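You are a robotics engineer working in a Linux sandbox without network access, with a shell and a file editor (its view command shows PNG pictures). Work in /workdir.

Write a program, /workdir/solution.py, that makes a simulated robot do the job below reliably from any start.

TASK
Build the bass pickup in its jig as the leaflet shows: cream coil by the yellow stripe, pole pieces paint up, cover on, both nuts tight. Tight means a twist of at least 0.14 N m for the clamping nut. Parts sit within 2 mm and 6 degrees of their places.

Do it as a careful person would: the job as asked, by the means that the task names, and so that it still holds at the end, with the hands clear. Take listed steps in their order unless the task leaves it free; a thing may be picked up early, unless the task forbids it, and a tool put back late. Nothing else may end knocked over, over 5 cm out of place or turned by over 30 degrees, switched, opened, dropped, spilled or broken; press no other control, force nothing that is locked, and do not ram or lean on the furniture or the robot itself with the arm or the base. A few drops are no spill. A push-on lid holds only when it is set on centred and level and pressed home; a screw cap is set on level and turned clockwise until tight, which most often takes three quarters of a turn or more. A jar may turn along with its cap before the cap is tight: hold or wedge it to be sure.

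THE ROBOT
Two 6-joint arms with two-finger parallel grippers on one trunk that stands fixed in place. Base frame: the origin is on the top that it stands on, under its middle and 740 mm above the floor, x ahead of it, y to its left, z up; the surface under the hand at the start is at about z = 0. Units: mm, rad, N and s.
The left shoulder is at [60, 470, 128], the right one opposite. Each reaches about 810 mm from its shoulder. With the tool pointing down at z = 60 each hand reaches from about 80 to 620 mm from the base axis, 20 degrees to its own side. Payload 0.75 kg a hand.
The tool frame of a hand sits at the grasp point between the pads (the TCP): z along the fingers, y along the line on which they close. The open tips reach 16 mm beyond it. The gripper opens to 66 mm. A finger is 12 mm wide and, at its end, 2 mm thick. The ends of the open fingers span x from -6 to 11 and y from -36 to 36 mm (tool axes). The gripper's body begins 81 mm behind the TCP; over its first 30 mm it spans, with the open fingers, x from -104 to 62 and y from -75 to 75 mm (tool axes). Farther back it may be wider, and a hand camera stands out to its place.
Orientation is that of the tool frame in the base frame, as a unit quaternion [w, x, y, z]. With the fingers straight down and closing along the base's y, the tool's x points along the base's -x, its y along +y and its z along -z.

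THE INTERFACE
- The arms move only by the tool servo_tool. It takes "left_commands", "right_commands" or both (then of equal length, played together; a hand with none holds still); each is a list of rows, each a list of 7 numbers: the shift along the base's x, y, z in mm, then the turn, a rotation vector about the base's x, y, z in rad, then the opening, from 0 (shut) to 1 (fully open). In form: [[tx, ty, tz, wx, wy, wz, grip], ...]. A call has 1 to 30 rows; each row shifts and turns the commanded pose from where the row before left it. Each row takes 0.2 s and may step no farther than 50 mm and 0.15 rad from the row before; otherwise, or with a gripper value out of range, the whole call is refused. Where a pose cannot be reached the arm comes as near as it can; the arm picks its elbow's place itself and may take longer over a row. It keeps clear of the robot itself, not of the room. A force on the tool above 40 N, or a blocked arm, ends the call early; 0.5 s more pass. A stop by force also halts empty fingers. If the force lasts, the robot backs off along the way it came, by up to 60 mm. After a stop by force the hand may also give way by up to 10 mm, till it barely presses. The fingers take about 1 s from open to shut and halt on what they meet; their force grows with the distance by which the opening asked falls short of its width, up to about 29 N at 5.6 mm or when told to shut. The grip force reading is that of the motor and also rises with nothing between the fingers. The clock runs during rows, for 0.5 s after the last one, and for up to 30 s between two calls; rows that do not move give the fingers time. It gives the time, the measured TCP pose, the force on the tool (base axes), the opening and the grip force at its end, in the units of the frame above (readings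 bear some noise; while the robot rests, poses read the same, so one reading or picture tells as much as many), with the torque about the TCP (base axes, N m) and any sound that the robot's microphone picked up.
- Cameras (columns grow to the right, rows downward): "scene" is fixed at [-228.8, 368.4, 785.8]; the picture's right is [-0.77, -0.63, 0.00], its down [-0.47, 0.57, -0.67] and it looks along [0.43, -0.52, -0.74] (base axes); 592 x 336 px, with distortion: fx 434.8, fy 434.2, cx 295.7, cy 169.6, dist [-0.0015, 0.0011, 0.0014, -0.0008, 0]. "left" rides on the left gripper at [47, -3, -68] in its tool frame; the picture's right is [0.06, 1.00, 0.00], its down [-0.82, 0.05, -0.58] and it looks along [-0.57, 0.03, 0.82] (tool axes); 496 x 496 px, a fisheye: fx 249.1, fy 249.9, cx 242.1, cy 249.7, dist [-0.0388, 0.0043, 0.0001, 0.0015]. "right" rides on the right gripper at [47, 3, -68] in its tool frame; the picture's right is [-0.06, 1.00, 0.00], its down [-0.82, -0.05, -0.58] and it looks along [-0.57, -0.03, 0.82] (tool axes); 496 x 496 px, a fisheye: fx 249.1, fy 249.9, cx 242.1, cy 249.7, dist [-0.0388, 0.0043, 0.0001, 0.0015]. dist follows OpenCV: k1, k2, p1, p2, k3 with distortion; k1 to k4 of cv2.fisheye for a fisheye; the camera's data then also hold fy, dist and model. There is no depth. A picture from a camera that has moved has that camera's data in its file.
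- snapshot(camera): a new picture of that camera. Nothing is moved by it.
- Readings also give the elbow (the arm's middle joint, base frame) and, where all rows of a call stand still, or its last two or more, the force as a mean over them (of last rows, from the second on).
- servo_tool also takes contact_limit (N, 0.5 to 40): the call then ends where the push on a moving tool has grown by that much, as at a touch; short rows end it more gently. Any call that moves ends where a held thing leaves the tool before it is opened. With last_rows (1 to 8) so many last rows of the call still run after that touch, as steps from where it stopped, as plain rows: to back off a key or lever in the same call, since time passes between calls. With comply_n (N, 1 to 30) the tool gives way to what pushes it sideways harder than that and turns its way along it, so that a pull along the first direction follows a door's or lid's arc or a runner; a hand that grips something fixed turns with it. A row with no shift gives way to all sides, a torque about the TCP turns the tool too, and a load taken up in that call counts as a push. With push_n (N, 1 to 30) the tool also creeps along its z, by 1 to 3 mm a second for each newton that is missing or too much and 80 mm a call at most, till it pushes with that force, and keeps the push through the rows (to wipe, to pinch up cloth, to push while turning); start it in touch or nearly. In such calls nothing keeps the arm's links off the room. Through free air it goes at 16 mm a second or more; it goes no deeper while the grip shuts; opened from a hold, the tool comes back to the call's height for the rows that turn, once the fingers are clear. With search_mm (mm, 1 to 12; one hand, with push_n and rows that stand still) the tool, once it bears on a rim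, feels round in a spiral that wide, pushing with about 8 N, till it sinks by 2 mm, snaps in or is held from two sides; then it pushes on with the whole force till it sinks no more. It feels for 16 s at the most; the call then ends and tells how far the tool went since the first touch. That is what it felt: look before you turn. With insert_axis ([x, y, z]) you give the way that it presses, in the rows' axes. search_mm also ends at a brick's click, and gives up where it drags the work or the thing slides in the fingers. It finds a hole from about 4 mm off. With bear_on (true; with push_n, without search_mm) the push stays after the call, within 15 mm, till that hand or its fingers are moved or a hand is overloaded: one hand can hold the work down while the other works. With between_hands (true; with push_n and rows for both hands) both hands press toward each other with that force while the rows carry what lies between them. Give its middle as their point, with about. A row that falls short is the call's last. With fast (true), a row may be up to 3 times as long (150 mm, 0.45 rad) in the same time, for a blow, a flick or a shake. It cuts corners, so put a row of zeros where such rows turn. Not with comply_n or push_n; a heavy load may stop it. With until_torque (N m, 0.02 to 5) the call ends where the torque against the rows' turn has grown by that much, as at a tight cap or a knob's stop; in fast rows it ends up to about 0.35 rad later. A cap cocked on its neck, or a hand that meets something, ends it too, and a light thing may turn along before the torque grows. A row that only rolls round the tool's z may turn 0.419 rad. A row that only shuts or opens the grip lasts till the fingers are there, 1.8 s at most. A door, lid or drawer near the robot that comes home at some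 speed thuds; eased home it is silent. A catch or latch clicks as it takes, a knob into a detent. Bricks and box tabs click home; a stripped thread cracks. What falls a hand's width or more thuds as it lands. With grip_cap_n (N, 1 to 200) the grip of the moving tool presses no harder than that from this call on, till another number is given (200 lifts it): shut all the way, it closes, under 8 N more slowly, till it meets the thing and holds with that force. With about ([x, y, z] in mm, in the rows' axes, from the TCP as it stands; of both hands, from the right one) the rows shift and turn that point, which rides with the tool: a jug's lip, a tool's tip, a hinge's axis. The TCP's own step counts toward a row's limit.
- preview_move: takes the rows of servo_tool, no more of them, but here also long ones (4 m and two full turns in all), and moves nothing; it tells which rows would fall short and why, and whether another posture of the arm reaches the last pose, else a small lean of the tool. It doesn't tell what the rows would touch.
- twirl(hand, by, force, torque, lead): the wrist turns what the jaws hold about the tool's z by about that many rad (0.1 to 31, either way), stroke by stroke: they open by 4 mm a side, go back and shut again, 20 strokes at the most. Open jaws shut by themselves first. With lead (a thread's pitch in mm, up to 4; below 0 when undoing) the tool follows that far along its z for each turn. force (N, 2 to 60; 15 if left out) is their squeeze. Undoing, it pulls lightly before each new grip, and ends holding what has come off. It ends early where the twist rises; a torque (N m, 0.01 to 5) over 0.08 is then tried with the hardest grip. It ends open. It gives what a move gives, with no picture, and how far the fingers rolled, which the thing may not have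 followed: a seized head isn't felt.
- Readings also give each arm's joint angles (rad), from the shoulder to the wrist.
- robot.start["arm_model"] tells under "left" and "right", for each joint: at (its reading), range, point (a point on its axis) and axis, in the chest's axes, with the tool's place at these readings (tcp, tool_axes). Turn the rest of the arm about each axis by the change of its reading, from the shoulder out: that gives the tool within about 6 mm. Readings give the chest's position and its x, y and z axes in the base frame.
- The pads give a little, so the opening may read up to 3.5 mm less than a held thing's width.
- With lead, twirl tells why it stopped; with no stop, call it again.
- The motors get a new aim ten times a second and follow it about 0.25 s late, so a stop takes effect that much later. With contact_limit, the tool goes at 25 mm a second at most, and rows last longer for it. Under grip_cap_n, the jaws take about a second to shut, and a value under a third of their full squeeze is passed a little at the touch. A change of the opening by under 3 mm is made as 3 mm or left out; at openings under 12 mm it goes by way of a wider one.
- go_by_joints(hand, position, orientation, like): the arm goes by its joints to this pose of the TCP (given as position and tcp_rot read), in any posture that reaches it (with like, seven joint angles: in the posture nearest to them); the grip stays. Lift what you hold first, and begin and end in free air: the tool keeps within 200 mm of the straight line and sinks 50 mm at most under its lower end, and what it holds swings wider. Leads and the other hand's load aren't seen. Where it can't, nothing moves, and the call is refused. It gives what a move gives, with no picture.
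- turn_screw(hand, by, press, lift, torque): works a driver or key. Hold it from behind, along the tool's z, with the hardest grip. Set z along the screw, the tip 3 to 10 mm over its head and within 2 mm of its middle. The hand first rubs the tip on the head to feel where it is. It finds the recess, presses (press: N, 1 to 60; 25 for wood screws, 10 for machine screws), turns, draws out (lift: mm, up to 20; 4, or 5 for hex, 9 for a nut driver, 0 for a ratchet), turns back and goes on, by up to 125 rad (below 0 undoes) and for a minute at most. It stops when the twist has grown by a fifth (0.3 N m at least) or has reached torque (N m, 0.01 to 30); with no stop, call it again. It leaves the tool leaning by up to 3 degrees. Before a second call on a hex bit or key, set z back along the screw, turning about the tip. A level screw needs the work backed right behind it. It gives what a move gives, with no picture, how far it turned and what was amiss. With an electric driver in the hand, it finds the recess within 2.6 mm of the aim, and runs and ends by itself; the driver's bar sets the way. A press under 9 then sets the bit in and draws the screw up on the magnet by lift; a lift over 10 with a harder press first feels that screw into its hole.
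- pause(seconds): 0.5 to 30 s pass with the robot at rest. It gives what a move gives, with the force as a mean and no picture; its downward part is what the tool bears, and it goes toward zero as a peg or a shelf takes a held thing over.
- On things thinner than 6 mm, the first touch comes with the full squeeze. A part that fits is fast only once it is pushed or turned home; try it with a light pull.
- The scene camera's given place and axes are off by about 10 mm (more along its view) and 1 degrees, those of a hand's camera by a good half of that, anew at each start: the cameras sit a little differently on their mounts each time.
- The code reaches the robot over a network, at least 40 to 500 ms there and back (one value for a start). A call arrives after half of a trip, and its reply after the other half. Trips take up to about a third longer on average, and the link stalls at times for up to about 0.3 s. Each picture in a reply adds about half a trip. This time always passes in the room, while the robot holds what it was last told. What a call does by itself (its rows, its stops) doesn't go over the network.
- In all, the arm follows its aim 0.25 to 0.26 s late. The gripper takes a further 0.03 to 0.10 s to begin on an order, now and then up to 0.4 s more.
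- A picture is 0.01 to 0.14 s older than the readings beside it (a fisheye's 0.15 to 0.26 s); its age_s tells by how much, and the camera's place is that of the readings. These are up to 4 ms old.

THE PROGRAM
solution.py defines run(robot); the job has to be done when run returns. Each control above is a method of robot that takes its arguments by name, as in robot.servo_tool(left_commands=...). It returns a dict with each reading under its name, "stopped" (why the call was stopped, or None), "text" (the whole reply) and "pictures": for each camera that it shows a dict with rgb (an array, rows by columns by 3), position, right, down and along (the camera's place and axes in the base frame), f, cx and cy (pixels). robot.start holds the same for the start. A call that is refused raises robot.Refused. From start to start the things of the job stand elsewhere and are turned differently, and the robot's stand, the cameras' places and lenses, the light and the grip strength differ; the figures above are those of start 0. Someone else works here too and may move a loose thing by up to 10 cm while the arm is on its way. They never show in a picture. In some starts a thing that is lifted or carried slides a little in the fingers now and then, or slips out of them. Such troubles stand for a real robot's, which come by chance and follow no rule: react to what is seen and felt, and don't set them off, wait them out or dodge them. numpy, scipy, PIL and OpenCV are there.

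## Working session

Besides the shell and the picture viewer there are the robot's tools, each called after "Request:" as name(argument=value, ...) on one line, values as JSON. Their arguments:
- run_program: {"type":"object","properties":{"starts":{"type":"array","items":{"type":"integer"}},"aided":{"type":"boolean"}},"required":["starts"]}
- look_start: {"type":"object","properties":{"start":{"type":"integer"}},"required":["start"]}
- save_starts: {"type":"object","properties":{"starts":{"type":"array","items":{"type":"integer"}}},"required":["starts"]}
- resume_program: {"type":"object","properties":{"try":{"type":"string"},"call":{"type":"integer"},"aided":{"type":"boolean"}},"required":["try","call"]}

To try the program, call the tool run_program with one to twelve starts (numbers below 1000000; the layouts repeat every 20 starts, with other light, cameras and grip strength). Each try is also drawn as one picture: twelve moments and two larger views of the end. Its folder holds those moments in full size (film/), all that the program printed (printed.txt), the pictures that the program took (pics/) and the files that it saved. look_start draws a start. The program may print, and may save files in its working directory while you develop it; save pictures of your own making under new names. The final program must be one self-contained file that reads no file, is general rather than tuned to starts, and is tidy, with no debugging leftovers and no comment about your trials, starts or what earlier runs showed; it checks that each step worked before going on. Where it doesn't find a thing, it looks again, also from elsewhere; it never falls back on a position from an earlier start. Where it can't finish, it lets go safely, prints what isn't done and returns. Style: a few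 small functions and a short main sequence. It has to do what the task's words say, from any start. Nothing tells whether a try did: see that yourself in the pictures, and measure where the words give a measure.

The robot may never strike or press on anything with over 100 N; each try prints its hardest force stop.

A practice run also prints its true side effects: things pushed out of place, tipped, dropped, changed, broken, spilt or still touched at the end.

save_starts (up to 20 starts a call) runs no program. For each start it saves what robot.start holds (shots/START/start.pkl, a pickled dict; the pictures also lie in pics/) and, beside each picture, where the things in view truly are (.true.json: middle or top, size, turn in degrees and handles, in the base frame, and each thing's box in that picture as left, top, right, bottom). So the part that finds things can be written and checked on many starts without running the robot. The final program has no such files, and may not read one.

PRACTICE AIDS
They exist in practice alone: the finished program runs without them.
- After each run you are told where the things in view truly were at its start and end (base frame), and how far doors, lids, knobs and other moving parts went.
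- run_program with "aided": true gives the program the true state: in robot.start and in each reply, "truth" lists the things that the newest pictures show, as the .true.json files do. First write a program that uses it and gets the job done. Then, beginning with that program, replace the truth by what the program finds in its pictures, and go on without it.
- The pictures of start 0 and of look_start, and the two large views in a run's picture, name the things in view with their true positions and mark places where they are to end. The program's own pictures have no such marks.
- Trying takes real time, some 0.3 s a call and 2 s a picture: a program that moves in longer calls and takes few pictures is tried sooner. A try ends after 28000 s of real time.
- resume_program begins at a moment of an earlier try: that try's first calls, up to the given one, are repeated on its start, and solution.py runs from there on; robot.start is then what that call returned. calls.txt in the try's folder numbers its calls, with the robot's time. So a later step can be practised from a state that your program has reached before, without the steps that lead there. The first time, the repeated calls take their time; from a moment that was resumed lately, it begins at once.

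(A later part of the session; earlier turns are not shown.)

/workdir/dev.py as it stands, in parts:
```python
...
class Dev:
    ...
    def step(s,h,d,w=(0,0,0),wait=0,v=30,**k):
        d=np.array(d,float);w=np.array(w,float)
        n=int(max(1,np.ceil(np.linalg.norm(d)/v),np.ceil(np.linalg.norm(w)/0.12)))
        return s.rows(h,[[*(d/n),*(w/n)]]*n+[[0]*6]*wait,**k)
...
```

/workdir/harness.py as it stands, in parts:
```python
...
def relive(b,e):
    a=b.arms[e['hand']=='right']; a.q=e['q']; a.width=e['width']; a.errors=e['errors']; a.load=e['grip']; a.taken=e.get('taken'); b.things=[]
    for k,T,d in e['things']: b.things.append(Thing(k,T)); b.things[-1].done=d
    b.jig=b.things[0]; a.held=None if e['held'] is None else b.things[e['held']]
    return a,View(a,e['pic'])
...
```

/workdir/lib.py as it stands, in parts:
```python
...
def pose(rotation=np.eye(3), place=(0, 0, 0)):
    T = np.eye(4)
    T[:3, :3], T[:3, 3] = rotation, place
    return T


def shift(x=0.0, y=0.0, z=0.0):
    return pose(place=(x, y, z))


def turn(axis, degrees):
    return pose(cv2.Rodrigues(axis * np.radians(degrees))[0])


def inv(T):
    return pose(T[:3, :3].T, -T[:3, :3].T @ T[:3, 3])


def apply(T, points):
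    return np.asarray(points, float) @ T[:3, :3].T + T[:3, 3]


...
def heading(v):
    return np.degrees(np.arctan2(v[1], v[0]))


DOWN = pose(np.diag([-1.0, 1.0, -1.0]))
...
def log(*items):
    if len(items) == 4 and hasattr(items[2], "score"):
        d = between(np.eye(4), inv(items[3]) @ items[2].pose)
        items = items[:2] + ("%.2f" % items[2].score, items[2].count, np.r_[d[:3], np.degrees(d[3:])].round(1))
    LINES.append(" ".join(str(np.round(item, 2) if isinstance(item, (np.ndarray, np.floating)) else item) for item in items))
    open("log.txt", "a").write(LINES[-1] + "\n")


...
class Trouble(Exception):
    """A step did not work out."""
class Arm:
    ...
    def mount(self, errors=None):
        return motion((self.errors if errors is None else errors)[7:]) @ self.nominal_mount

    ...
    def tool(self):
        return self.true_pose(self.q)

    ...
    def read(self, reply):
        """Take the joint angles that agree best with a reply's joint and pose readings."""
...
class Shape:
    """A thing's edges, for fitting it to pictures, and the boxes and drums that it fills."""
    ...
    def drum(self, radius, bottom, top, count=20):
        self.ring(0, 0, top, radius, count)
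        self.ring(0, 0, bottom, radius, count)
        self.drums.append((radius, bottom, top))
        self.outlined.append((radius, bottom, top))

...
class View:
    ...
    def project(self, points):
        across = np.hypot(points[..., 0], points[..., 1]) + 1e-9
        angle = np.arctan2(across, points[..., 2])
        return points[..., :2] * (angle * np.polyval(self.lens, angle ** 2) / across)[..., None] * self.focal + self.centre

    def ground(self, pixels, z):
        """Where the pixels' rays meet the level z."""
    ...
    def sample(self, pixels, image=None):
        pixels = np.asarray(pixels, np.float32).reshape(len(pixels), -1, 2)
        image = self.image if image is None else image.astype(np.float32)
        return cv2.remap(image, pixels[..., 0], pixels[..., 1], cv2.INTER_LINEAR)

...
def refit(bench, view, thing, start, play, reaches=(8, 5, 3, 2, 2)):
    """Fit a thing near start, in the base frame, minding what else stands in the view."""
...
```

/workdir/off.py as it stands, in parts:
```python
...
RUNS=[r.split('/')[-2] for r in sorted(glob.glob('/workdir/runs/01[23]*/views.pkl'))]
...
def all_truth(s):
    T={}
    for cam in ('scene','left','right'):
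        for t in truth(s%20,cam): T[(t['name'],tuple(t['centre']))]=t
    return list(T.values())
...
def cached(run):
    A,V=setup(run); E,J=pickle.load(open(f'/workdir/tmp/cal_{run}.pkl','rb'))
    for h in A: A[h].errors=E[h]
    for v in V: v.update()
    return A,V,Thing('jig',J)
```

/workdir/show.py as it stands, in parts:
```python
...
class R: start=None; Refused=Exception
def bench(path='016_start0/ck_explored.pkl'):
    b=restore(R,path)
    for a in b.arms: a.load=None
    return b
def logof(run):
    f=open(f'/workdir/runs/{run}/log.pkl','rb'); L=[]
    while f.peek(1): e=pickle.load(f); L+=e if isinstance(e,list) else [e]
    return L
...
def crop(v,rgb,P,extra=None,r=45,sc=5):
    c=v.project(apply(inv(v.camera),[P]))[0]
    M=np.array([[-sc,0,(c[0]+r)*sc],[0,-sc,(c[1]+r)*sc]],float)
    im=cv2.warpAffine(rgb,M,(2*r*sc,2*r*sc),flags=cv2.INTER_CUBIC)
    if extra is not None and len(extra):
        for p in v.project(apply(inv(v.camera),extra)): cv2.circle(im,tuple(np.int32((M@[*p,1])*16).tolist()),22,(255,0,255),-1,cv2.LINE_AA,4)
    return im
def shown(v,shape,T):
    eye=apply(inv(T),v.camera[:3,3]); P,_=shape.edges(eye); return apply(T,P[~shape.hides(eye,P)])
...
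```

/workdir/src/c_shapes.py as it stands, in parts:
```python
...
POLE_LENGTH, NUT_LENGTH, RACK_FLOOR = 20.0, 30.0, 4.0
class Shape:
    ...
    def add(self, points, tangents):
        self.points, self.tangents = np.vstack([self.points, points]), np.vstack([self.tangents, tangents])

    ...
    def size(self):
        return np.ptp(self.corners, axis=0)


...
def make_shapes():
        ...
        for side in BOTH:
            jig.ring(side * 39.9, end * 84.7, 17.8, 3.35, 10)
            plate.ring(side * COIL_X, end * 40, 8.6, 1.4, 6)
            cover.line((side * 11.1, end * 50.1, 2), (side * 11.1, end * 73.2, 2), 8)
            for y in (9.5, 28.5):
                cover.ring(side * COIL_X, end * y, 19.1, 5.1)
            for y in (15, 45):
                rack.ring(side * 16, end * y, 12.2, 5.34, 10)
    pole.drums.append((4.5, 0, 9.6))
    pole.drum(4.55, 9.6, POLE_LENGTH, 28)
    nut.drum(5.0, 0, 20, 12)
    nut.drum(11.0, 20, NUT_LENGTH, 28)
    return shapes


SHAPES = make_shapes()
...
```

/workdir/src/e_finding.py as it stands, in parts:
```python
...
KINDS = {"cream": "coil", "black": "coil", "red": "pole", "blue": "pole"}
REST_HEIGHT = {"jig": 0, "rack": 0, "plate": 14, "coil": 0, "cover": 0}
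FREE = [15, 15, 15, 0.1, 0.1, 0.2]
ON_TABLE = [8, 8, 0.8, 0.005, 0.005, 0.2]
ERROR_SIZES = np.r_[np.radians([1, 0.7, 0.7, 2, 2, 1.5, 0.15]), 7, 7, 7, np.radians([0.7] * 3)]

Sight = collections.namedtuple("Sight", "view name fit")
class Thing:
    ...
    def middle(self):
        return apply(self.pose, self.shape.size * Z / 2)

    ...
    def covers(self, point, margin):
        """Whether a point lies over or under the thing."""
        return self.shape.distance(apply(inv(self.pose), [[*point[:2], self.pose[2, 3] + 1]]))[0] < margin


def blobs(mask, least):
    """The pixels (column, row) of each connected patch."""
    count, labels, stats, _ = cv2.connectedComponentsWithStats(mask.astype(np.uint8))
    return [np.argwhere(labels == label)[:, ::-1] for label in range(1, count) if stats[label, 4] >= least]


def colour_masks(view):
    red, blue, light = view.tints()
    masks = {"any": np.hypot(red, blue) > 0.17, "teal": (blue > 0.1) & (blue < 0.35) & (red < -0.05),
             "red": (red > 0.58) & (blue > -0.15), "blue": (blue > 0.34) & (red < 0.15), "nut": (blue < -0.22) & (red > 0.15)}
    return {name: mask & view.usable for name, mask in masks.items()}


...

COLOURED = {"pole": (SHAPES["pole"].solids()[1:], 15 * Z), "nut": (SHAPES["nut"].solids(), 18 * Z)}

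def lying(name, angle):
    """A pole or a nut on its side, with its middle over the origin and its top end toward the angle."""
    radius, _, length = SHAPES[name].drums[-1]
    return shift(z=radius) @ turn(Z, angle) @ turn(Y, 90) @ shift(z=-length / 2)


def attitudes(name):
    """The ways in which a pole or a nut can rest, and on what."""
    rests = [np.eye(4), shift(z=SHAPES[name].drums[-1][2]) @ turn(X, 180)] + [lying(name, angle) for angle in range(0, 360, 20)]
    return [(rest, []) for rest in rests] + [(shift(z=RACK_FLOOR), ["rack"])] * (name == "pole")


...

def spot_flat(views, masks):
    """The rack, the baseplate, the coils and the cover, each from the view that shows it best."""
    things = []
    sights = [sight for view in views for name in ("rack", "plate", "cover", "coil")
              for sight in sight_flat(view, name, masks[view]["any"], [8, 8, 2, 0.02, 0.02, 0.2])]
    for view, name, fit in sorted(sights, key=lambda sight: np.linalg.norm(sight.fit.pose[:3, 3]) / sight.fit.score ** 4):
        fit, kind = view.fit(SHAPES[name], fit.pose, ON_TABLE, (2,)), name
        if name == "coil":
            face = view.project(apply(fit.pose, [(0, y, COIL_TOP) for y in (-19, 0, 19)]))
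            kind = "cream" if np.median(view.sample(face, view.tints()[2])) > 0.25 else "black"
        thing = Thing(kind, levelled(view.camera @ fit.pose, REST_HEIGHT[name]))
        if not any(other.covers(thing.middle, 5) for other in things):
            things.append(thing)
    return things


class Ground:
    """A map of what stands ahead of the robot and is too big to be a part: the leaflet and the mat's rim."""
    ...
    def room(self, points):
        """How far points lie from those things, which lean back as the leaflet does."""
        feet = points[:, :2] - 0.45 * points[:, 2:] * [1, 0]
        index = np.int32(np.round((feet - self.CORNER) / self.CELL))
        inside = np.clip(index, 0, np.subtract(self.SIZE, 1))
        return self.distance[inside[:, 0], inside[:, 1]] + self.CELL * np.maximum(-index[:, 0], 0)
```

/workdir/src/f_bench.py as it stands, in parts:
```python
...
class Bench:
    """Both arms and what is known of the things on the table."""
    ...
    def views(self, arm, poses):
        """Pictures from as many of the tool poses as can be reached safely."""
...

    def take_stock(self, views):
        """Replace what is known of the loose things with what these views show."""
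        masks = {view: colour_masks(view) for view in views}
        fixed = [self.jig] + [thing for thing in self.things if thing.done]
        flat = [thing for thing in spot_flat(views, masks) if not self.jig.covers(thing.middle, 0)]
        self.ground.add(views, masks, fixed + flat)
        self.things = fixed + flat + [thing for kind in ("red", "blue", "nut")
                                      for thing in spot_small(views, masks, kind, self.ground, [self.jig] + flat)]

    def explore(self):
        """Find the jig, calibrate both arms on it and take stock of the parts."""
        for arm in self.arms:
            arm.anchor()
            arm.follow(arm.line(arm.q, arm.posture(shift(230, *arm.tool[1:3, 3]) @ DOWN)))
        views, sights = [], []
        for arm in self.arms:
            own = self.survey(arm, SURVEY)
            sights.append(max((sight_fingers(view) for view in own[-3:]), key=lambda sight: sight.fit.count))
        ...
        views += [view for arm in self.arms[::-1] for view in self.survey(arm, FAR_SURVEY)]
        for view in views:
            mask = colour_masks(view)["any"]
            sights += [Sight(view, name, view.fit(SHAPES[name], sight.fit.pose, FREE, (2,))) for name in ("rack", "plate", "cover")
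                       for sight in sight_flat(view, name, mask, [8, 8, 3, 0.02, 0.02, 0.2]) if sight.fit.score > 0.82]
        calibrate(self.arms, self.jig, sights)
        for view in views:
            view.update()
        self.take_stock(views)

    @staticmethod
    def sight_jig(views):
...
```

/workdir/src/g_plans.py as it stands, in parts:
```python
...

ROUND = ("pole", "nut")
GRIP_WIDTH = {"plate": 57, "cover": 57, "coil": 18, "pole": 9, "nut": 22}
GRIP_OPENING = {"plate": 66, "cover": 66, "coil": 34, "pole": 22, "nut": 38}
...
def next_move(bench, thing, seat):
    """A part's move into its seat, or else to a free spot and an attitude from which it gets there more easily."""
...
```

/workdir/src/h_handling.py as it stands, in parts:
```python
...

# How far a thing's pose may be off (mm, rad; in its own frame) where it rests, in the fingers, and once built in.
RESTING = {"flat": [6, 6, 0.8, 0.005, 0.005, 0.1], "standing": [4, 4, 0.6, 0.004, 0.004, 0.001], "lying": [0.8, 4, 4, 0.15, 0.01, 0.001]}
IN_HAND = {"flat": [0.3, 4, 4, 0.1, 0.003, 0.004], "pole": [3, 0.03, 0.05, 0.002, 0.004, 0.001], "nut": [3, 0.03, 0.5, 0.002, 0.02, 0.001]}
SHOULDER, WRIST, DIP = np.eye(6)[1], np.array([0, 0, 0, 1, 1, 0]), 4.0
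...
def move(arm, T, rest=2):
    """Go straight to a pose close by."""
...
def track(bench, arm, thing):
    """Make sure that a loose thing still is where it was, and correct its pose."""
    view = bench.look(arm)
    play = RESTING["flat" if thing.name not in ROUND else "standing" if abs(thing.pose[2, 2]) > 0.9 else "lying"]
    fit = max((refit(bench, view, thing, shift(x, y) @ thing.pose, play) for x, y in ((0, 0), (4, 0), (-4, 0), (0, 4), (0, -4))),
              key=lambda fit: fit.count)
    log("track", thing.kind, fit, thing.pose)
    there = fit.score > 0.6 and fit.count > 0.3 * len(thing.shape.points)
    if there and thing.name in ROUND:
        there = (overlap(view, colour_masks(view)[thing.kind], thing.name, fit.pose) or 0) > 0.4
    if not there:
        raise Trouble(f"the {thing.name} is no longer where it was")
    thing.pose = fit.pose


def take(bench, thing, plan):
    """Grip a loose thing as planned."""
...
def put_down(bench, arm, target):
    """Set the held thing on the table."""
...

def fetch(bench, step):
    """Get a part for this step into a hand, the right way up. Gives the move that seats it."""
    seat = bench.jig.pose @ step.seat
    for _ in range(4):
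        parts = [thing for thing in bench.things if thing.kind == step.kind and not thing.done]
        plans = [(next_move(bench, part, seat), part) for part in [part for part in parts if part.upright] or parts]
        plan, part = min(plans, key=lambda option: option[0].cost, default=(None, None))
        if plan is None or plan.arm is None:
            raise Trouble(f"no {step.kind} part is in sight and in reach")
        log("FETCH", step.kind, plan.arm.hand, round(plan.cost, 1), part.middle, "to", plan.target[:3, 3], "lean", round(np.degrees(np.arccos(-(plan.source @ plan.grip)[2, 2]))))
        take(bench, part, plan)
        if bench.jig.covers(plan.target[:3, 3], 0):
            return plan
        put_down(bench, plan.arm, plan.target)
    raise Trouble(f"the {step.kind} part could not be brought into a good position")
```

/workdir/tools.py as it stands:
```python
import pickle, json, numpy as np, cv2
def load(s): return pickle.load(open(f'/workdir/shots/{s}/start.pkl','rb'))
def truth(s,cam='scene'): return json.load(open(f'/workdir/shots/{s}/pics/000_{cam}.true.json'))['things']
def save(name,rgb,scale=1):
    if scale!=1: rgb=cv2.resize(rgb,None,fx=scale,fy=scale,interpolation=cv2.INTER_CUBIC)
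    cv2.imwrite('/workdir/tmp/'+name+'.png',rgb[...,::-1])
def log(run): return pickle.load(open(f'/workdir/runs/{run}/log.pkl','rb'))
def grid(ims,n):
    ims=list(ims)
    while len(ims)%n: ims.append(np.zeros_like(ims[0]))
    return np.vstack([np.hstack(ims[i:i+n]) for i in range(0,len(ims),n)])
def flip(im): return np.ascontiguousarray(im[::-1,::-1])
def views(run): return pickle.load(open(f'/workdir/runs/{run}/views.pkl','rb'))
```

```bash
cd /workdir && grep -v "^  lower\|checkpoint" runs/033_start1/log.txt | cut -c1-150 | tail -122 | grep -v "track\|jig\|STEP"; tail -3 runs/033_start1/log.txt;  tail -3 runs/033_start2/log.txt; grep -h "dip\|stir" runs/033_start2/log.txt
```

```text
base plate 0.81 66 [-0.2 -0.2 -0.  -0.   0.   0.3]
  lined up 4 [-0.32  0.24] 3.23
  dip [-0.54  0.47 -1.38] [-2.8  5.3  2.5]
  stir 1.5 [-0.35  0.55 -2.98] [-3.9  7.5  1.4]
FETCH blue right 5.1 [ 176.58 -213.78   10.  ] to [285.61 -81.14  30.  ] lean 0
[42] load blue 0.66 38 [ 0.  0.  0. -0.  0.  0.]
base black 0.96 72 [ 0.5 -0.1  0.   0.   0.   0.1]
[43] load blue 0.71 41 [-0.  0.  0. -0.  0.  0.]
base black 0.96 50 [ 0.4 -0.1  0.   0.   0.   0.1]
  lined up 7 [ 0.38 -0.33] 3.9
  dip [ 0.13 -0.16 -2.2 ] [0.9 1.6 5.1]
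  stir 1.5 [-1.06 -0.69 -6.08] [-2.6 -3.2  1.1]
FETCH blue right 5.2 [  85.95 -174.13   10.  ] to [285.74 -62.15  30.  ] lean 0
[47] load blue 0.72 42 [ 0.2  0.   0.  -0.   0.   0. ]
base black 0.93 74 [-0.3 -0.7  0.   0.   0.  -0.3]
[48] load blue 0.48 28 [ 0.3  0.   0.  -0.   0.   0. ]
base black 0.79 59 [-0.4 -0.6 -0.   0.  -0.  -0.1]
  lined up 1 [0.25 0.06] 3.97
  dip [-0.36  0.57 -4.95] [-5.1 -6.8  0.7]
FETCH blue right 5.3 [ 420.41 -169.75   10.  ] to [285.87 -43.15  30.  ] lean 0
[52] load blue 0.67 39 [-0.1  0.   0.  -0.   0.   0. ]
base black 0.96 64 [-0.1 -0.2 -0.   0.  -0.  -0.3]
[53] load blue 0.69 40 [-0.1  0.   0.  -0.   0.  -0. ]
base black 0.73 46 [-0.9 -0.3 -0.  -0.  -0.   0.6]
  lined up 4 [-0.06 -0.22] 3.57
  dip [-0.56 -0.63 -4.24] [-3.4 -7.2  0.6]
FETCH blue right 6.0 [ 226.67 -331.8    14.  ] to [286.   -24.15  30.  ] lean 0
[57] load blue 0.72 42 [ 0.4  0.   0.  -0.   0.  -0. ]
base black 0.59 43 [-0.6  0.6 -0.   0.  -0.   0.1]
[58] load blue 0.72 42 [ 0.5  0.   0.  -0.   0.  -0. ]
base black 0.71 44 [-0.7  1.2  0.  -0.  -0.   0.2]
  lined up 1 [-0.19 -0.21] 1.76
  dip [-0.67 -0.84 -2.43] [1.1 1.7 3.3]
  stir 1.5 [-0.42 -1.22 -4.09] [1.2 3.1 3.8]
FETCH red right 5.1 [ 113.45 -249.22   10.  ] to [252.61 -80.91  30.  ] lean 0
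[62] load red 0.64 37 [ 0.8  0.  -0.  -0.   0.   0. ]
base cream 1.00 88 [ 0.  -0.6  0.   0.  -0.  -0. ]
[63] load red 0.57 33 [ 0.7  0.  -0.  -0.   0.   0. ]
base cream 0.98 48 [-0.1 -0.6  0.  -0.  -0.   0. ]
  lined up 3 [-0.12  0.04] 3.86
  dip [-0.37  0.38 -1.63] [-2.8 -6.4  3.7]
  stir 1.5 [-0.36  0.46 -5.19] [-3.3 -3.3  1.3]
FETCH red right 5.2 [ 131.47 -106.12   10.  ] to [252.74 -61.91  30.  ] lean 0
[67] load red 0.64 37 [ 0.9  0.   0.  -0.   0.   0. ]
base cream 1.00 80 [-0.5 -0.7 -0.   0.  -0.  -0.1]
[68] load red 0.59 34 [ 0.9  0.   0.  -0.   0.   0. ]
base cream 0.99 75 [-0.4 -0.4  0.   0.  -0.  -0.1]
  lined up 5 [-0.39  0.08] 4.42
  dip [-0.52  0.3  -2.83] [-1.5 -2.3  4.6]
FETCH red right 5.3 [ 255.62 -332.8    14.  ] to [252.87 -42.91  30.  ] lean 0
[72] load red 0.71 41 [-0.1  0.   0.  -0.   0.   0. ]
base cream 1.00 67 [-0.5 -0.8 -0.   0.  -0.  -0.1]
[73] load red 0.72 42 [-0.  0.  0. -0.  0. -0.]
base cream 1.00 71 [-0.4 -0.7  0.   0.  -0.  -0.1]
  lined up 3 [-0.14 -0.36] 3.76
  dip [-0.64 -0.49 -4.15] [-1.8 -4.3  1.2]
FETCH red right 5.3 [  80.84 -250.09   10.  ] to [253.   -23.92  30.  ] lean 0
[77] load red 0.67 39 [ 0.3  0.   0.  -0.   0.   0. ]
base cream 0.93 64 [-0.7  0.  -0.   0.  -0.  -0.1]
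[78] load red 0.74 43 [ 0.4  0.   0.  -0.   0.  -0. ]
base cream 1.00 59 [-0.6 -0.7 -0.   0.  -0.  -0.2]
  lined up 2 [-0.07 -0.33] 2.86
  dip [-0.35 -0.49 -1.46] [-1.3 -1.4  8.1]
  stir 1.5 [-0.44  0.27 -3.87] [0.2 1.1 2.3]
FETCH cover left 4.1 [408.88 147.06   9.55] to [269.31 -52.53  30.  ] lean 15
[82] load cover 0.86 189 [-0.   0.2  0.1 -0.1 -0.   0.2]
base cream 0.00 0 [ 0. -0.  0. -0. -0. -0.]
base black 0.98 40 [-0.2 -1.  -0.   0.   0.  -0.3]
[83] load cover 0.90 199 [-0.   0.2  0.1 -0.1 -0.   0.2]
base cream 0.98 52 [-0.9 -0.7  0.   0.   0.  -0. ]
base black 0.95 19 [-0.7 -0.5  0.   0.  -0.  -0.1]
[84] load cover 0.91 201 [-0.   0.2  0.1 -0.1 -0.   0.2]
  lined up 2 [ 0.01 -0.29] 3.74
  dip [-0.02  0.04 -3.56] [-1.4  3.6  3.4]
FETCH nut right 21.6 [ 316.34 -225.46   11.  ] to [ 330. -320.    0.] lean 45
STEP 12 call 450
FETCH nut right 21.6 [ 316.34 -225.46   11.  ] to [ 330. -320.    0.] lean 45
[86] track nut 0.32 22 [-0.  -5.5 -0.3 -5.2  0.  -0. ]
STEP 12 call 435
FETCH nut right 20.5 [ 360.93 -286.65   11.  ] to [ 290. -320.    0.] lean 45
[86] track nut 0.55 38 [-0.3  3.5  2.8  7.9 -0.1  0. ]
  dip [ 0.12  0.   -3.14] [-1.4  4.2  1.1]
  dip [ 0.15  0.6  -5.87] [-1.1  4.8  1.8]
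  dip [-0.49  0.16 -1.87] [ 0.1 -1.2  4.3]
  stir 1.5 [ 0.06  1.18 -4.56] [-1.6  6.9  1.3]
  dip [-0.66 -0.13 -2.99] [-1.9 -3.8  2.9]
  dip [-0.44  0.7   0.78] [-1.1 -4.   8. ]
  stir 1.5 [ 0.42 -1.06 -3.13] [-0.7 -3.9  2.4]
  dip [-0.15 -0.84 -6.18] [ -3.2 -13.5  -0.6]
  dip [-0.08 -0.08 -5.15] [-3.3 -7.8  0. ]
  dip [-0.44  0.03 -3.99] [-0.2 -2.7  1.9]
  dip [-0.22 -0.74 -3.87] [-0.9 -6.8  1. ]
  dip [-0.2  -0.37 -4.95] [ -1.4 -10.9  -0.5]
  dip [ 0.05 -0.65 -5.75] [ -3.4 -10.9  -0.1]
  dip [ 0.27 -0.17 -3.32] [-0.4 -2.6  4.4]
```

```bash
cd /workdir && export OMP_NUM_THREADS=1 && cat > t.py <<'EOF'
from show import *
ims=[]
for run in ('033_start1','033_start2'):
    b=bench(run+'/ck_s11.pkl'); L=logof(run); a,v=relive(b,L[86]); ims.append(flip(L[86]['pic']['rgb']))
    n=min([t for t in b.things if t.kind=='nut'],key=lambda t:np.linalg.norm(t.middle-a.tool[:3,3]))
    ims.append(cv2.resize(crop(v,L[86]['pic']['rgb'],n.middle,shown(v,n.shape,n.pose),r=60,sc=4),(496,496)))
    print(n.middle,heading(n.pose[:3,2]),[t for t in L[86]['truth'] if 'nut' in t['name']])
    a,v=relive(b,L[85]); ims.append(flip(L[85]['pic']['rgb']))
save('s',grid(ims,3))
EOF
python t.py
```

```text
[ 316.34 -225.46   11.  ] -80.00000000000003 [{'name': 'clamping nut', 'centre': [381.0, -65.0, 11.0], 'size': [22.0, 22.0, 30.0], 'yaw': 66.0, 'tilt': 90, 'foot_top_z': [0.0, 22.0]}, {'name': 'clamping nut', 'centre': [314.0, -234.0, 11.0], 'size': [22.0, 22.0, 30.0], 'yaw': -64.0, 'tilt': 90, 'foot_top_z': [0.0, 22.0]}]
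[ 360.93 -286.65   11.  ] 140.0 [{'name': 'clamping nut', 'centre': [337.0, -83.0, 11.0], 'size': [22.0, 22.0, 30.0], 'yaw': 99.0, 'tilt': 90, 'foot_top_z': [0.0, 22.0]}, {'name': 'clamping nut', 'centre': [363.0, -287.0, 11.0], 'size': [22.0, 22.0, 30.0], 'yaw': -49.0, 'tilt': 90, 'foot_top_z': [0.0, 22.0]}]
```

View /workdir/tmp/s.png

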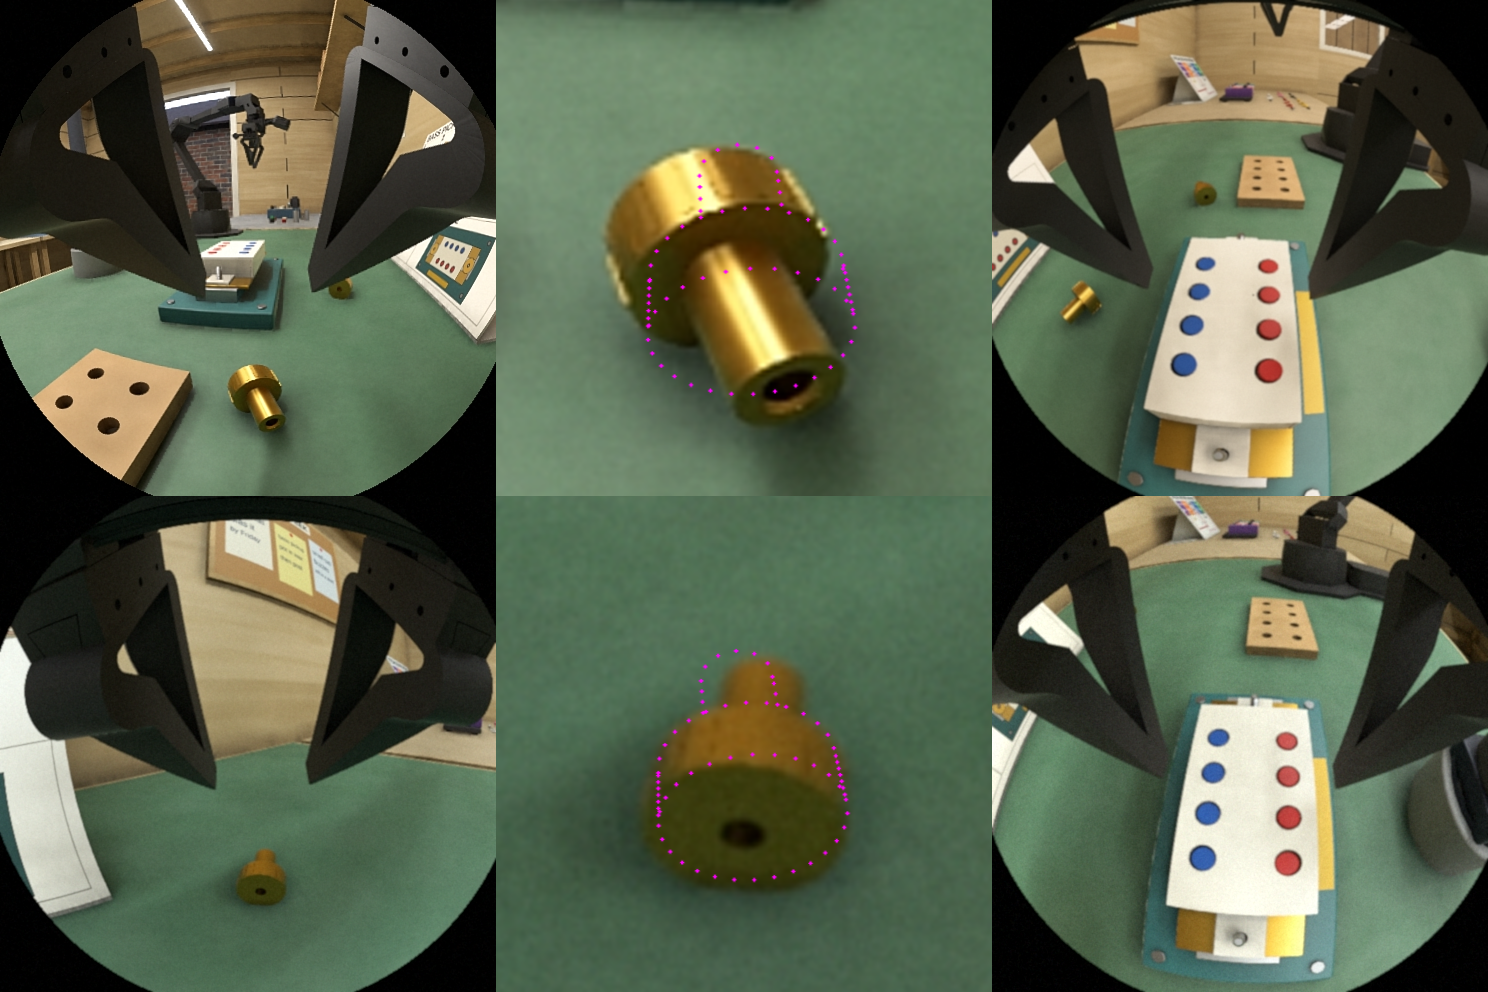

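```bash
cd /workdir && export OMP_NUM_THREADS=1 && cat > t.py <<'EOF'
from show import *
from off import cached,all_truth
ims=[]
for run,s in (('013_start26',6),('013_start36',16),('013_start38',18)):
    A,V,J=cached(run)
    for t in all_truth(s):
        if 'pole' in t['name'] and t['tilt']>45:
            P=np.array(t['centre']); print(run,t)
            W=[v for v in V if v.sample(v.project(apply(inv(v.camera),[P])),v.usable)[0,0]>.9]
            for v in sorted(W,key=lambda v:np.linalg.norm(v.camera[:3,3]-P))[:3]: ims.append(crop(v,v.image.clip(0,255).astype(np.uint8),P,r=24,sc=5))
for run in ('033_start1','033_start2'):
    b=bench(run+'/ck_s11.pkl'); L=logof(run)
    for i in (40,41,60):
        a,v=relive(b,L[i]); n=min([t for t in b.things if t.name=='pole'],key=lambda t:np.linalg.norm(t.middle-a.tool[:3,3]))
        ims.append(crop(v,L[i]['pic']['rgb'],n.middle,r=40,sc=3))
save('s',grid(ims,6))
EOF
python t.py
```

```text
013_start26 {'name': 'pole piece', 'centre': [297.0, -226.0, 5.0], 'size': [10.0, 10.0, 20.0], 'yaw': 93.0, 'tilt': 90, 'foot_top_z': [-1.0, 10.0], 'box': [180, 114, 192, 131]}
013_start36 {'name': 'pole piece', 'centre': [179.0, -296.0, 5.0], 'size': [10.0, 10.0, 20.0], 'yaw': 95.0, 'tilt': 90, 'foot_top_z': [-2.0, 11.0], 'box': [185, -9, 203, 9]}
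013_start38 {'name': 'pole piece', 'centre': [104.0, -145.0, 5.0], 'size': [10.0, 10.0, 20.0], 'yaw': -169.0, 'tilt': 90, 'foot_top_z': [-1.0, 10.0], 'box': [211, -23, 228, -19]}
```

View /workdir/tmp/s.png

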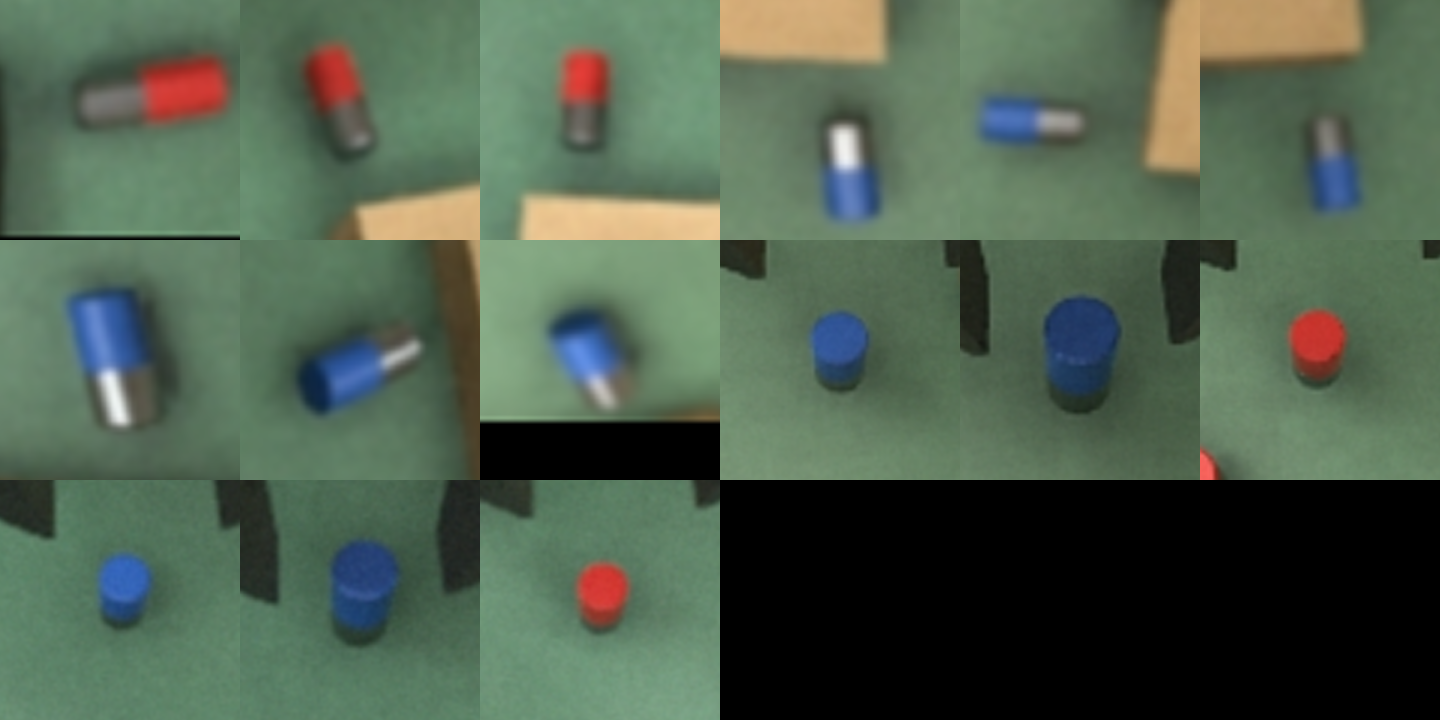

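```bash
cd /workdir && export OMP_NUM_THREADS=1 && cat > t.py <<'EOF'
from show import *
full=Shape(); full.drum(4.5,0,9.6,14); full.points=full.points[14:]; full.tangents=full.tangents[14:]; full.drum(4.55,9.6,20,28)
for run in ('033_start1','033_start2'):
    b=bench(run+'/ck_s11.pkl'); L=logof(run); R={}
    for i in range(38,80):
        a,v=relive(b,L[i])
        for nm,sh in (('paint',SHAPES['pole']),('full',full)):
            if a.held is not None and a.held.name=='pole':
                v.usable=v.rim; st=inv(a.mount())@a.taken; f=v.fit(sh,st,IN_HAND['pole']); R.setdefault(('hand',nm),[]).append([f.score,f.count,*(inv(st)@f.pose)[:3,3]])
            elif a.held is None:
                n=min([t for t in b.things if t.name=='pole'],key=lambda t:np.linalg.norm((t.middle-a.tool[:3,3])[:2])); n.shape=sh
                f=refit(b,v,n,n.pose,RESTING['standing']); R.setdefault(('done' if n.done else 'table',nm),[]).append([f.score,f.count,*(inv(n.pose)@f.pose)[:3,3]])
    for k in R: print(k,len(R[k]),np.mean(R[k],0),np.min(R[k],0)[:2],np.std(R[k],0)[2:])
    print(np.array(R['hand','paint'])[:,2],np.array(R['hand','full'])[:,2],sep='\n')
EOF
python t.py
```

```text
('table', 'paint') 17 [ 0.86 49.88  0.23  0.25  0.12] [ 0.66 38.  ] [1.05 0.47 0.08]
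('table', 'full') 17 [ 0.88 66.    0.24  0.25  0.12] [ 0.69 40.  ] [1.07 0.48 0.09]
('hand', 'paint') 16 [ 0.67 38.62  0.33  0.    0.  ] [ 0.48 28.  ] [0.35 0.   0.  ]
('hand', 'full') 16 [ 0.67 53.81  0.34 -0.    0.  ] [ 0.54 43.  ] [0.31 0.   0.  ]
('done', 'paint') 8 [ 0.88 33.5  -0.26  0.06  0.1 ] [ 0.82 31.  ] [0.33 0.13 0.04]
('done', 'full') 8 [ 0.88 33.5  -0.26  0.06  0.1 ] [ 0.82 31.  ] [0.33 0.13 0.04]
[ 0.05 -0.05  0.23  0.34 -0.07 -0.06  0.43  0.5   0.81  0.73  0.93  0.89 -0.07 -0.05  0.32  0.38]
[ 0.14  0.17  0.14  0.3  -0.07 -0.06  0.47  0.56  0.78  0.75  0.81  0.79 -0.05 -0.03  0.37  0.4 ]
('table', 'paint') 17 [ 0.88 50.24 -0.1  -0.09  0.06] [0. 0.] [0.46 0.43 0.05]
('table', 'full') 17 [ 0.91 67.71  0.03 -0.13  0.03] [ 0.8 10. ] [0.57 0.45 0.05]
('hand', 'paint') 16 [ 0.65 37.31 -0.08  0.   -0.  ] [ 0.5 29. ] [0.18 0.   0.  ]
('hand', 'full') 16 [ 0.61 48.12 -0.05  0.   -0.  ] [ 0.42 32.  ] [0.21 0.   0.  ]
('done', 'paint') 8 [ 0.94 35.75  0.63 -0.15  0.1 ] [ 0.87 33.  ] [0.48 0.58 0.03]
('done', 'full') 8 [ 0.94 35.75  0.63 -0.15  0.1 ] [ 0.87 33.  ] [0.48 0.58 0.03]
[ 0.15  0.02 -0.17 -0.17  0.1  -0.   -0.54 -0.28  0.   -0.1  -0.27 -0.24  0.03  0.09  0.07  0.05]
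[ 0.19 -0.01 -0.15 -0.09  0.17  0.04 -0.62 -0.36  0.18 -0.06 -0.25 -0.19  0.07  0.13  0.11  0.05]
```

```bash
cd /workdir && python - <<'EOF'
s=open('src/c_shapes.py').read()
s=s.replace("    pole.drums.append((4.5, 0, 9.6))\n","    pole.drum(4.5, 0, 9.6, 12)\n")
open('src/c_shapes.py','w').write(s)

s=open('src/e_finding.py').read()
s=s.replace('''ON_TABLE = [8, 8, 0.8, 0.005, 0.005, 0.2]
''','''ON_TABLE = [8, 8, 0.8, 0.005, 0.005, 0.2]
STANDING, LYING = [4, 4, 0.6, 0.004, 0.004, 0.001], [0.8, 4, 4, 0.2, 0.01, 0.001]
''')
s=s.replace('FREE = [15','# How far a pose may be off, in mm and rad along and about its own axes.\nFREE = [15')
s=s.replace('''"nut": (blue < -0.22) & (red > 0.15)}''','''"nut": (blue < -0.22) & (red > 0.15),
             "bare": (np.hypot(red, blue) > 0.12) | (light < -0.3)}''')
a=s.index('def attitudes(name):'); b=s.index('def spot_flat(')
s=s[:a]+'''def level(things, point):
    """The height of the surface under a point."""
    return max([0] + [thing.pose[2, 3] + high[2] for thing in things for low, high in thing.shape.boxes
                      if (np.abs(apply(inv(thing.pose), point)[:2]) < high[:2]).all()])


def attitudes(name, flat):
    """The ways in which a pole or a nut can rest, each with the height of the surface that it is on or in."""
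    ways = [np.eye(4), shift(z=SHAPES[name].size[2]) @ turn(X, 180)] + [lying(name, angle) for angle in range(0, 360, 20)]
    levels = {0} | {round(thing.pose[2, 3] + high[2]) for thing in flat for _, high in thing.shape.boxes}
    pits = {(round(thing.pose[2, 3] + PITS[thing.name]), round(thing.top)) for thing in flat if thing.name in PITS and name == "pole"}
    return [(shift(z=z) @ way, z) for z in levels for way in ways] + [(shift(z=floor), rim) for floor, rim in pits]


def play_of(name, place):
    return ON_TABLE if name not in COLOURED else STANDING if abs(place[2, 2]) > 0.9 else LYING


def overlap(view, masks, kind, place):
    """How well a pole or a nut at this place agrees with a view's colours; None if it is out of sight."""
    name, T = KINDS.get(kind, kind), inv(view.camera) @ place
    outlines = [view.project(apply(T, corners)) for corners in COLOURED[name][0]]
    low, high = np.int32(np.vstack(outlines).min(0)) - 4, np.int32(np.vstack(outlines).max(0)) + 6
    window = np.s_[low[1]:high[1], low[0]:high[0]]
    if low.min() < 0 or high.max() > len(view.rim) or (high - low).max() < 16:
        return None
    mask, usable, drawn = masks[kind][window], view.usable[window], np.zeros((high - low)[::-1], np.uint8)
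    for outline in outlines:
        cv2.fillConvexPoly(drawn, cv2.convexHull(np.int32((outline - low) * 8)), 1, shift=3)
    if usable[drawn > 0].mean() < 0.8:
        return None
    bare = view.sample(view.project(apply(T, np.linspace(2 * Z, 7 * Z, 4))), masks["bare"]).mean()
    return (mask & (drawn > 0)).sum() / (mask | (drawn > 0) & usable).sum() * (0.75 + 0.25 * bare)


def spot_small(views, masks, kind, ground, flat, known):
    """The poles of one colour, or the nuts, whose places agree with all views and are not known yet."""
    name, found = KINDS.get(kind, kind), list(known)
    shape, centre, rests = SHAPES[name], COLOURED[name][1], attitudes(name, flat)

    def agreement(place):
        scores = [overlap(view, masks[view], kind, place) for view in views]
        scores = sorted((score for score in scores if score is not None), reverse=True)
        count = max(2, round(0.6 * len(scores)))
        return sum(scores[:count]) / count

    patches = [(view, pixels) for view in views for pixels in blobs(masks[view][kind], 12 if name == "pole" else 60)]
    for view, pixels in sorted(patches, key=lambda patch: -len(patch[1])):
        pixel = pixels.mean(0)[None]
        spot = view.ground(pixel, 12)[0]
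        area = len(pixels) * np.sum((spot - view.camera[:3, 3]) ** 2) / view.focal.prod()
        if area > {"pole": 400, "nut": 1200}[name] or ground.room(spot[None])[0] < 2 or any(
                np.linalg.norm(view.ground(pixel, other[2])[0] - other) < shape.size[0] / 2 + 4
                for other in (apply(T, centre) for T in found)):
            continue
        middles = {z: view.ground(pixel, z)[0] for z in {apply(rest, centre)[2].round() for rest, _ in rests}}
        levels = {z: level(flat, middle) for z, middle in middles.items()}
        places = [shift(*(middles[z] - apply(rest, centre))[:2]) @ rest for rest, surface in rests
                  for z in [apply(rest, centre)[2].round()] if abs(levels[z] - surface) < 1.5]
        choices = [(0, 0, None)]
        for score, place in sorted(zip(map(agreement, places), places), key=lambda choice: -choice[0])[:5]:
            if score > 0.35:
                fit = view.fit(shape, inv(view.camera) @ place, play_of(name, place), (5, 3, 2, 2))
                choices.append((agreement(view.camera @ fit.pose), fit.score, view.camera @ fit.pose))
        score, _, place = max(choices, key=lambda choice: choice[0] + 0.3 * choice[1])
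        if score > 0.45 and all(np.linalg.norm(apply(place, centre) - apply(T, centre)) > shape.size[0] for T in found):
            found.append(place)
    return [Thing(kind, place) for place in found[len(known):]]


'''+s[b:]
s=s.replace('''COLOURED = {''','''PITS = {"rack": RACK_FLOOR, "coil": 0}
COLOURED = {''')
open('src/e_finding.py','w').write(s)

s=open('src/f_bench.py').read()
a=s.index('    def take_stock('); b=s.index('    def explore(')
s=s[:a]+'''    def take_stock(self, views, middle=np.zeros(3), radius=np.inf):
        """Replace what is known of the loose things round a point with what these views show."""
        def within(thing):
            return np.linalg.norm((thing.middle - middle)[:2]) < radius

        masks = {view: colour_masks(view) for view in views}
        self.things = [thing for thing in self.things if thing.done or not within(thing)]
        for thing in spot_flat(views, masks):
            if within(thing) and not any(other.name == thing.name and other.covers(thing.middle, 5) for other in self.things):
                self.things.append(thing)
        flat = [thing for thing in self.things if thing.name not in ROUND]
        self.ground.add(views, masks, flat)
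        for kind in ("red", "blue", "nut"):
            known = [thing.pose for thing in self.things if thing.kind == kind]
            self.things += filter(within, spot_small(views, masks, kind, self.ground, flat, known))
        for thing in self.things:
            thing.done |= thing.name == "rack"

    def inspect(self, point, radius):
        """Look at a place from close by, and take stock there."""
        arm = min(self.arms, key=lambda arm: np.linalg.norm(point - arm.points[0]))
        bearing, distance = heading(point - arm.points[0]), np.linalg.norm((point - arm.points[0])[:2])
        base = shift(*point[:2], 85) @ turn(Z, bearing) @ shift(-20) @ turn(Y, -np.clip((distance - 480) / 4, 0, 30))
        self.take_stock(self.views(arm, [base @ turn(Z, angle) @ DOWN for angle in (-80, 0, 80, 160)]), point, radius)

'''+s[b:]
s=s.replace('''        self.take_stock(views)

    @static''','''        self.jig.done, self.things = True, [self.jig]
        self.take_stock(views)

    @static''')
open('src/f_bench.py','w').write(s)

s=open('src/h_handling.py').read()
a=s.index('RESTING = '); b=s.index('IN_HAND =')
s=s[:a]+s[b:]
s=s.replace("where it rests, in the fingers, and once built in","in the fingers, and once built in")
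a=s.index('    play = RESTING['); b=s.index('    log("track"')
s=s[:a]+'''    starts = [shift(x, y) @ thing.pose for x, y in ((0, 0), (4, 0), (-4, 0), (0, 4), (0, -4))]
    fit = max((refit(bench, view, thing, start, play_of(thing.name, start)) for start in starts), key=lambda fit: fit.count)
'''+s[b:]
s=s.replace("overlap(view, colour_masks(view)[thing.kind], thing.name, fit.pose)","overlap(view, colour_masks(view), thing.kind, fit.pose)")
a=s.index('def fetch(')
s=s[:a]+'''def choose(bench, step):
    """The part that serves a step best, and its next move."""
    parts = [thing for thing in bench.things if thing.kind == step.kind and not thing.done]
    plans = [(part, next_move(bench, part, bench.jig.pose @ step.seat)) for part in [part for part in parts if part.upright] or parts]
    part, plan = min(plans, key=lambda option: option[1].cost, default=(None, None))
    if plan is None or plan.arm is None:
        raise Trouble(f"no {step.kind} part is in sight and in reach")
    return part, plan


def fetch(bench, step):
    """Get a part for this step into a hand, the right way up. Gives the move that seats it."""
    for _ in range(4):
        part, plan = choose(bench, step)
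        if not part.upright:
            bench.inspect(part.middle, 25)
            part, plan = choose(bench, step)
        log("FETCH", step.kind, plan.arm.hand, round(plan.cost, 1), part.middle, part.pose[:3, 2], "to", plan.target[:3, 3], "lean", round(np.degrees(np.arccos(-(plan.source @ plan.grip)[2, 2]))))
        take(bench, part, plan)
        if bench.jig.covers(plan.target[:3, 3], 0):
            return plan
        put_down(bench, plan.arm, plan.target)
    raise Trouble(f"the {step.kind} part could not be brought into a good position")
'''
open('src/h_handling.py','w').write(s)
s=open('src/g_plans.py').read()
s=s.replace('ROUND = ("pole", "nut")\n','')
open('src/g_plans.py','w').write(s)
s=open('src/e_finding.py').read()
s=s.replace('REST_HEIGHT = {','ROUND = ("pole", "nut")\nREST_HEIGHT = {').replace("name not in COLOURED","name not in ROUND")
open('src/e_finding.py','w').write(s)
EOF
sh build.sh; export OMP_NUM_THREADS=1; cat > t.py <<'EOF'
from show import *
from off import cached,all_truth,RUNS
def compare(things,T,jig):
    out=[]
    for t in T:
        if 'pole' in t['name'] or 'nut' in t['name']:
            c=[x for x in things if x.name in t['name']]; x=min(c,key=lambda x:np.linalg.norm(x.middle-t['centre'])); d=np.linalg.norm(x.middle-t['centre'])
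            if t['tilt']>45 or not x.upright or d>12: out.append(f"{x.name} d{d:.0f} z{x.middle[2]:.0f} up{x.pose[2,2]:.0f} dyaw{(heading(x.pose[:3,2])-t['yaw']+180)%360-180:.0f}")
    print(len(things),out)
for run in RUNS:
    A,V,J=cached(run); b=Bench.__new__(Bench); b.arms=list(A.values()); b.ground=Ground(); J.done=True; b.jig=J; b.things=[J]
    t=time.time(); b.take_stock(V); print(run,round(time.time()-t,1),end=' '); compare(b.things,all_truth(int(run.split('start')[1])),J)
for run in ('033_start1','033_start2','031_start0'):
    b=bench(run+'/ck_explored.pkl'); L=logof(run); V=[]; E=[a.errors.copy() for a in b.arms]; J=b.jig
    for e in L[:24]:
        e['errors']=E[e['hand']=='right']; e['things']=[('jig',J.pose,True)]; V.append(relive(b,e)[1])
    t=time.time(); b.take_stock(V); print(run,round(time.time()-t,1),end=' '); compare(b.things,all_truth(int(run.split('start')[1])),J)
EOF
python t.py
```

```text
012_start22 10.4 18 ['nut d6 z11 up0 dyaw-179', 'nut d4 z11 up0 dyaw180']
012_start23 10.0 20 ['nut d3 z11 up0 dyaw-178', 'nut d3 z11 up0 dyaw-177']
013_start26 9.4 17 ['pole d5 z5 up0 dyaw-88', 'pole d9 z22 up-1 dyaw106', 'nut d7 z11 up-0 dyaw-179']
013_start27 9.1 19 ['pole d9 z17 up0 dyaw-164', 'nut d5 z11 up0 dyaw179', 'nut d5 z11 up-0 dyaw177']
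013_start29 7.6 17 ['nut d6 z11 up-0 dyaw180', 'nut d6 z11 up0 dyaw178']
013_start30 10.2 18 ['nut d9 z11 up0 dyaw-173', 'nut d8 z11 up-0 dyaw176']
013_start34 8.7 18 ['pole d64 z10 up1 dyaw63', 'nut d3 z11 up0 dyaw179', 'nut d2 z11 up0 dyaw176']
013_start36 10.5 20 ['pole d10 z5 up0 dyaw88', 'nut d9 z11 up0 dyaw178', 'nut d9 z11 up0 dyaw-178']
013_start38 9.3 19 ['pole d1 z5 up0 dyaw-91', 'nut d1 z11 up0 dyaw179', 'nut d3 z11 up-0 dyaw-180']
033_start1 9.5 18 ['nut d7 z11 up-0 dyaw178', 'nut d8 z11 up0 dyaw-20']
033_start2 10.0 19 ['nut d6 z11 up-0 dyaw-179', 'nut d3 z11 up-0 dyaw-179']
031_start0 11.4 17 ['nut d1 z11 up0 dyaw-176', 'nut d2 z11 up-0 dyaw-179']
```

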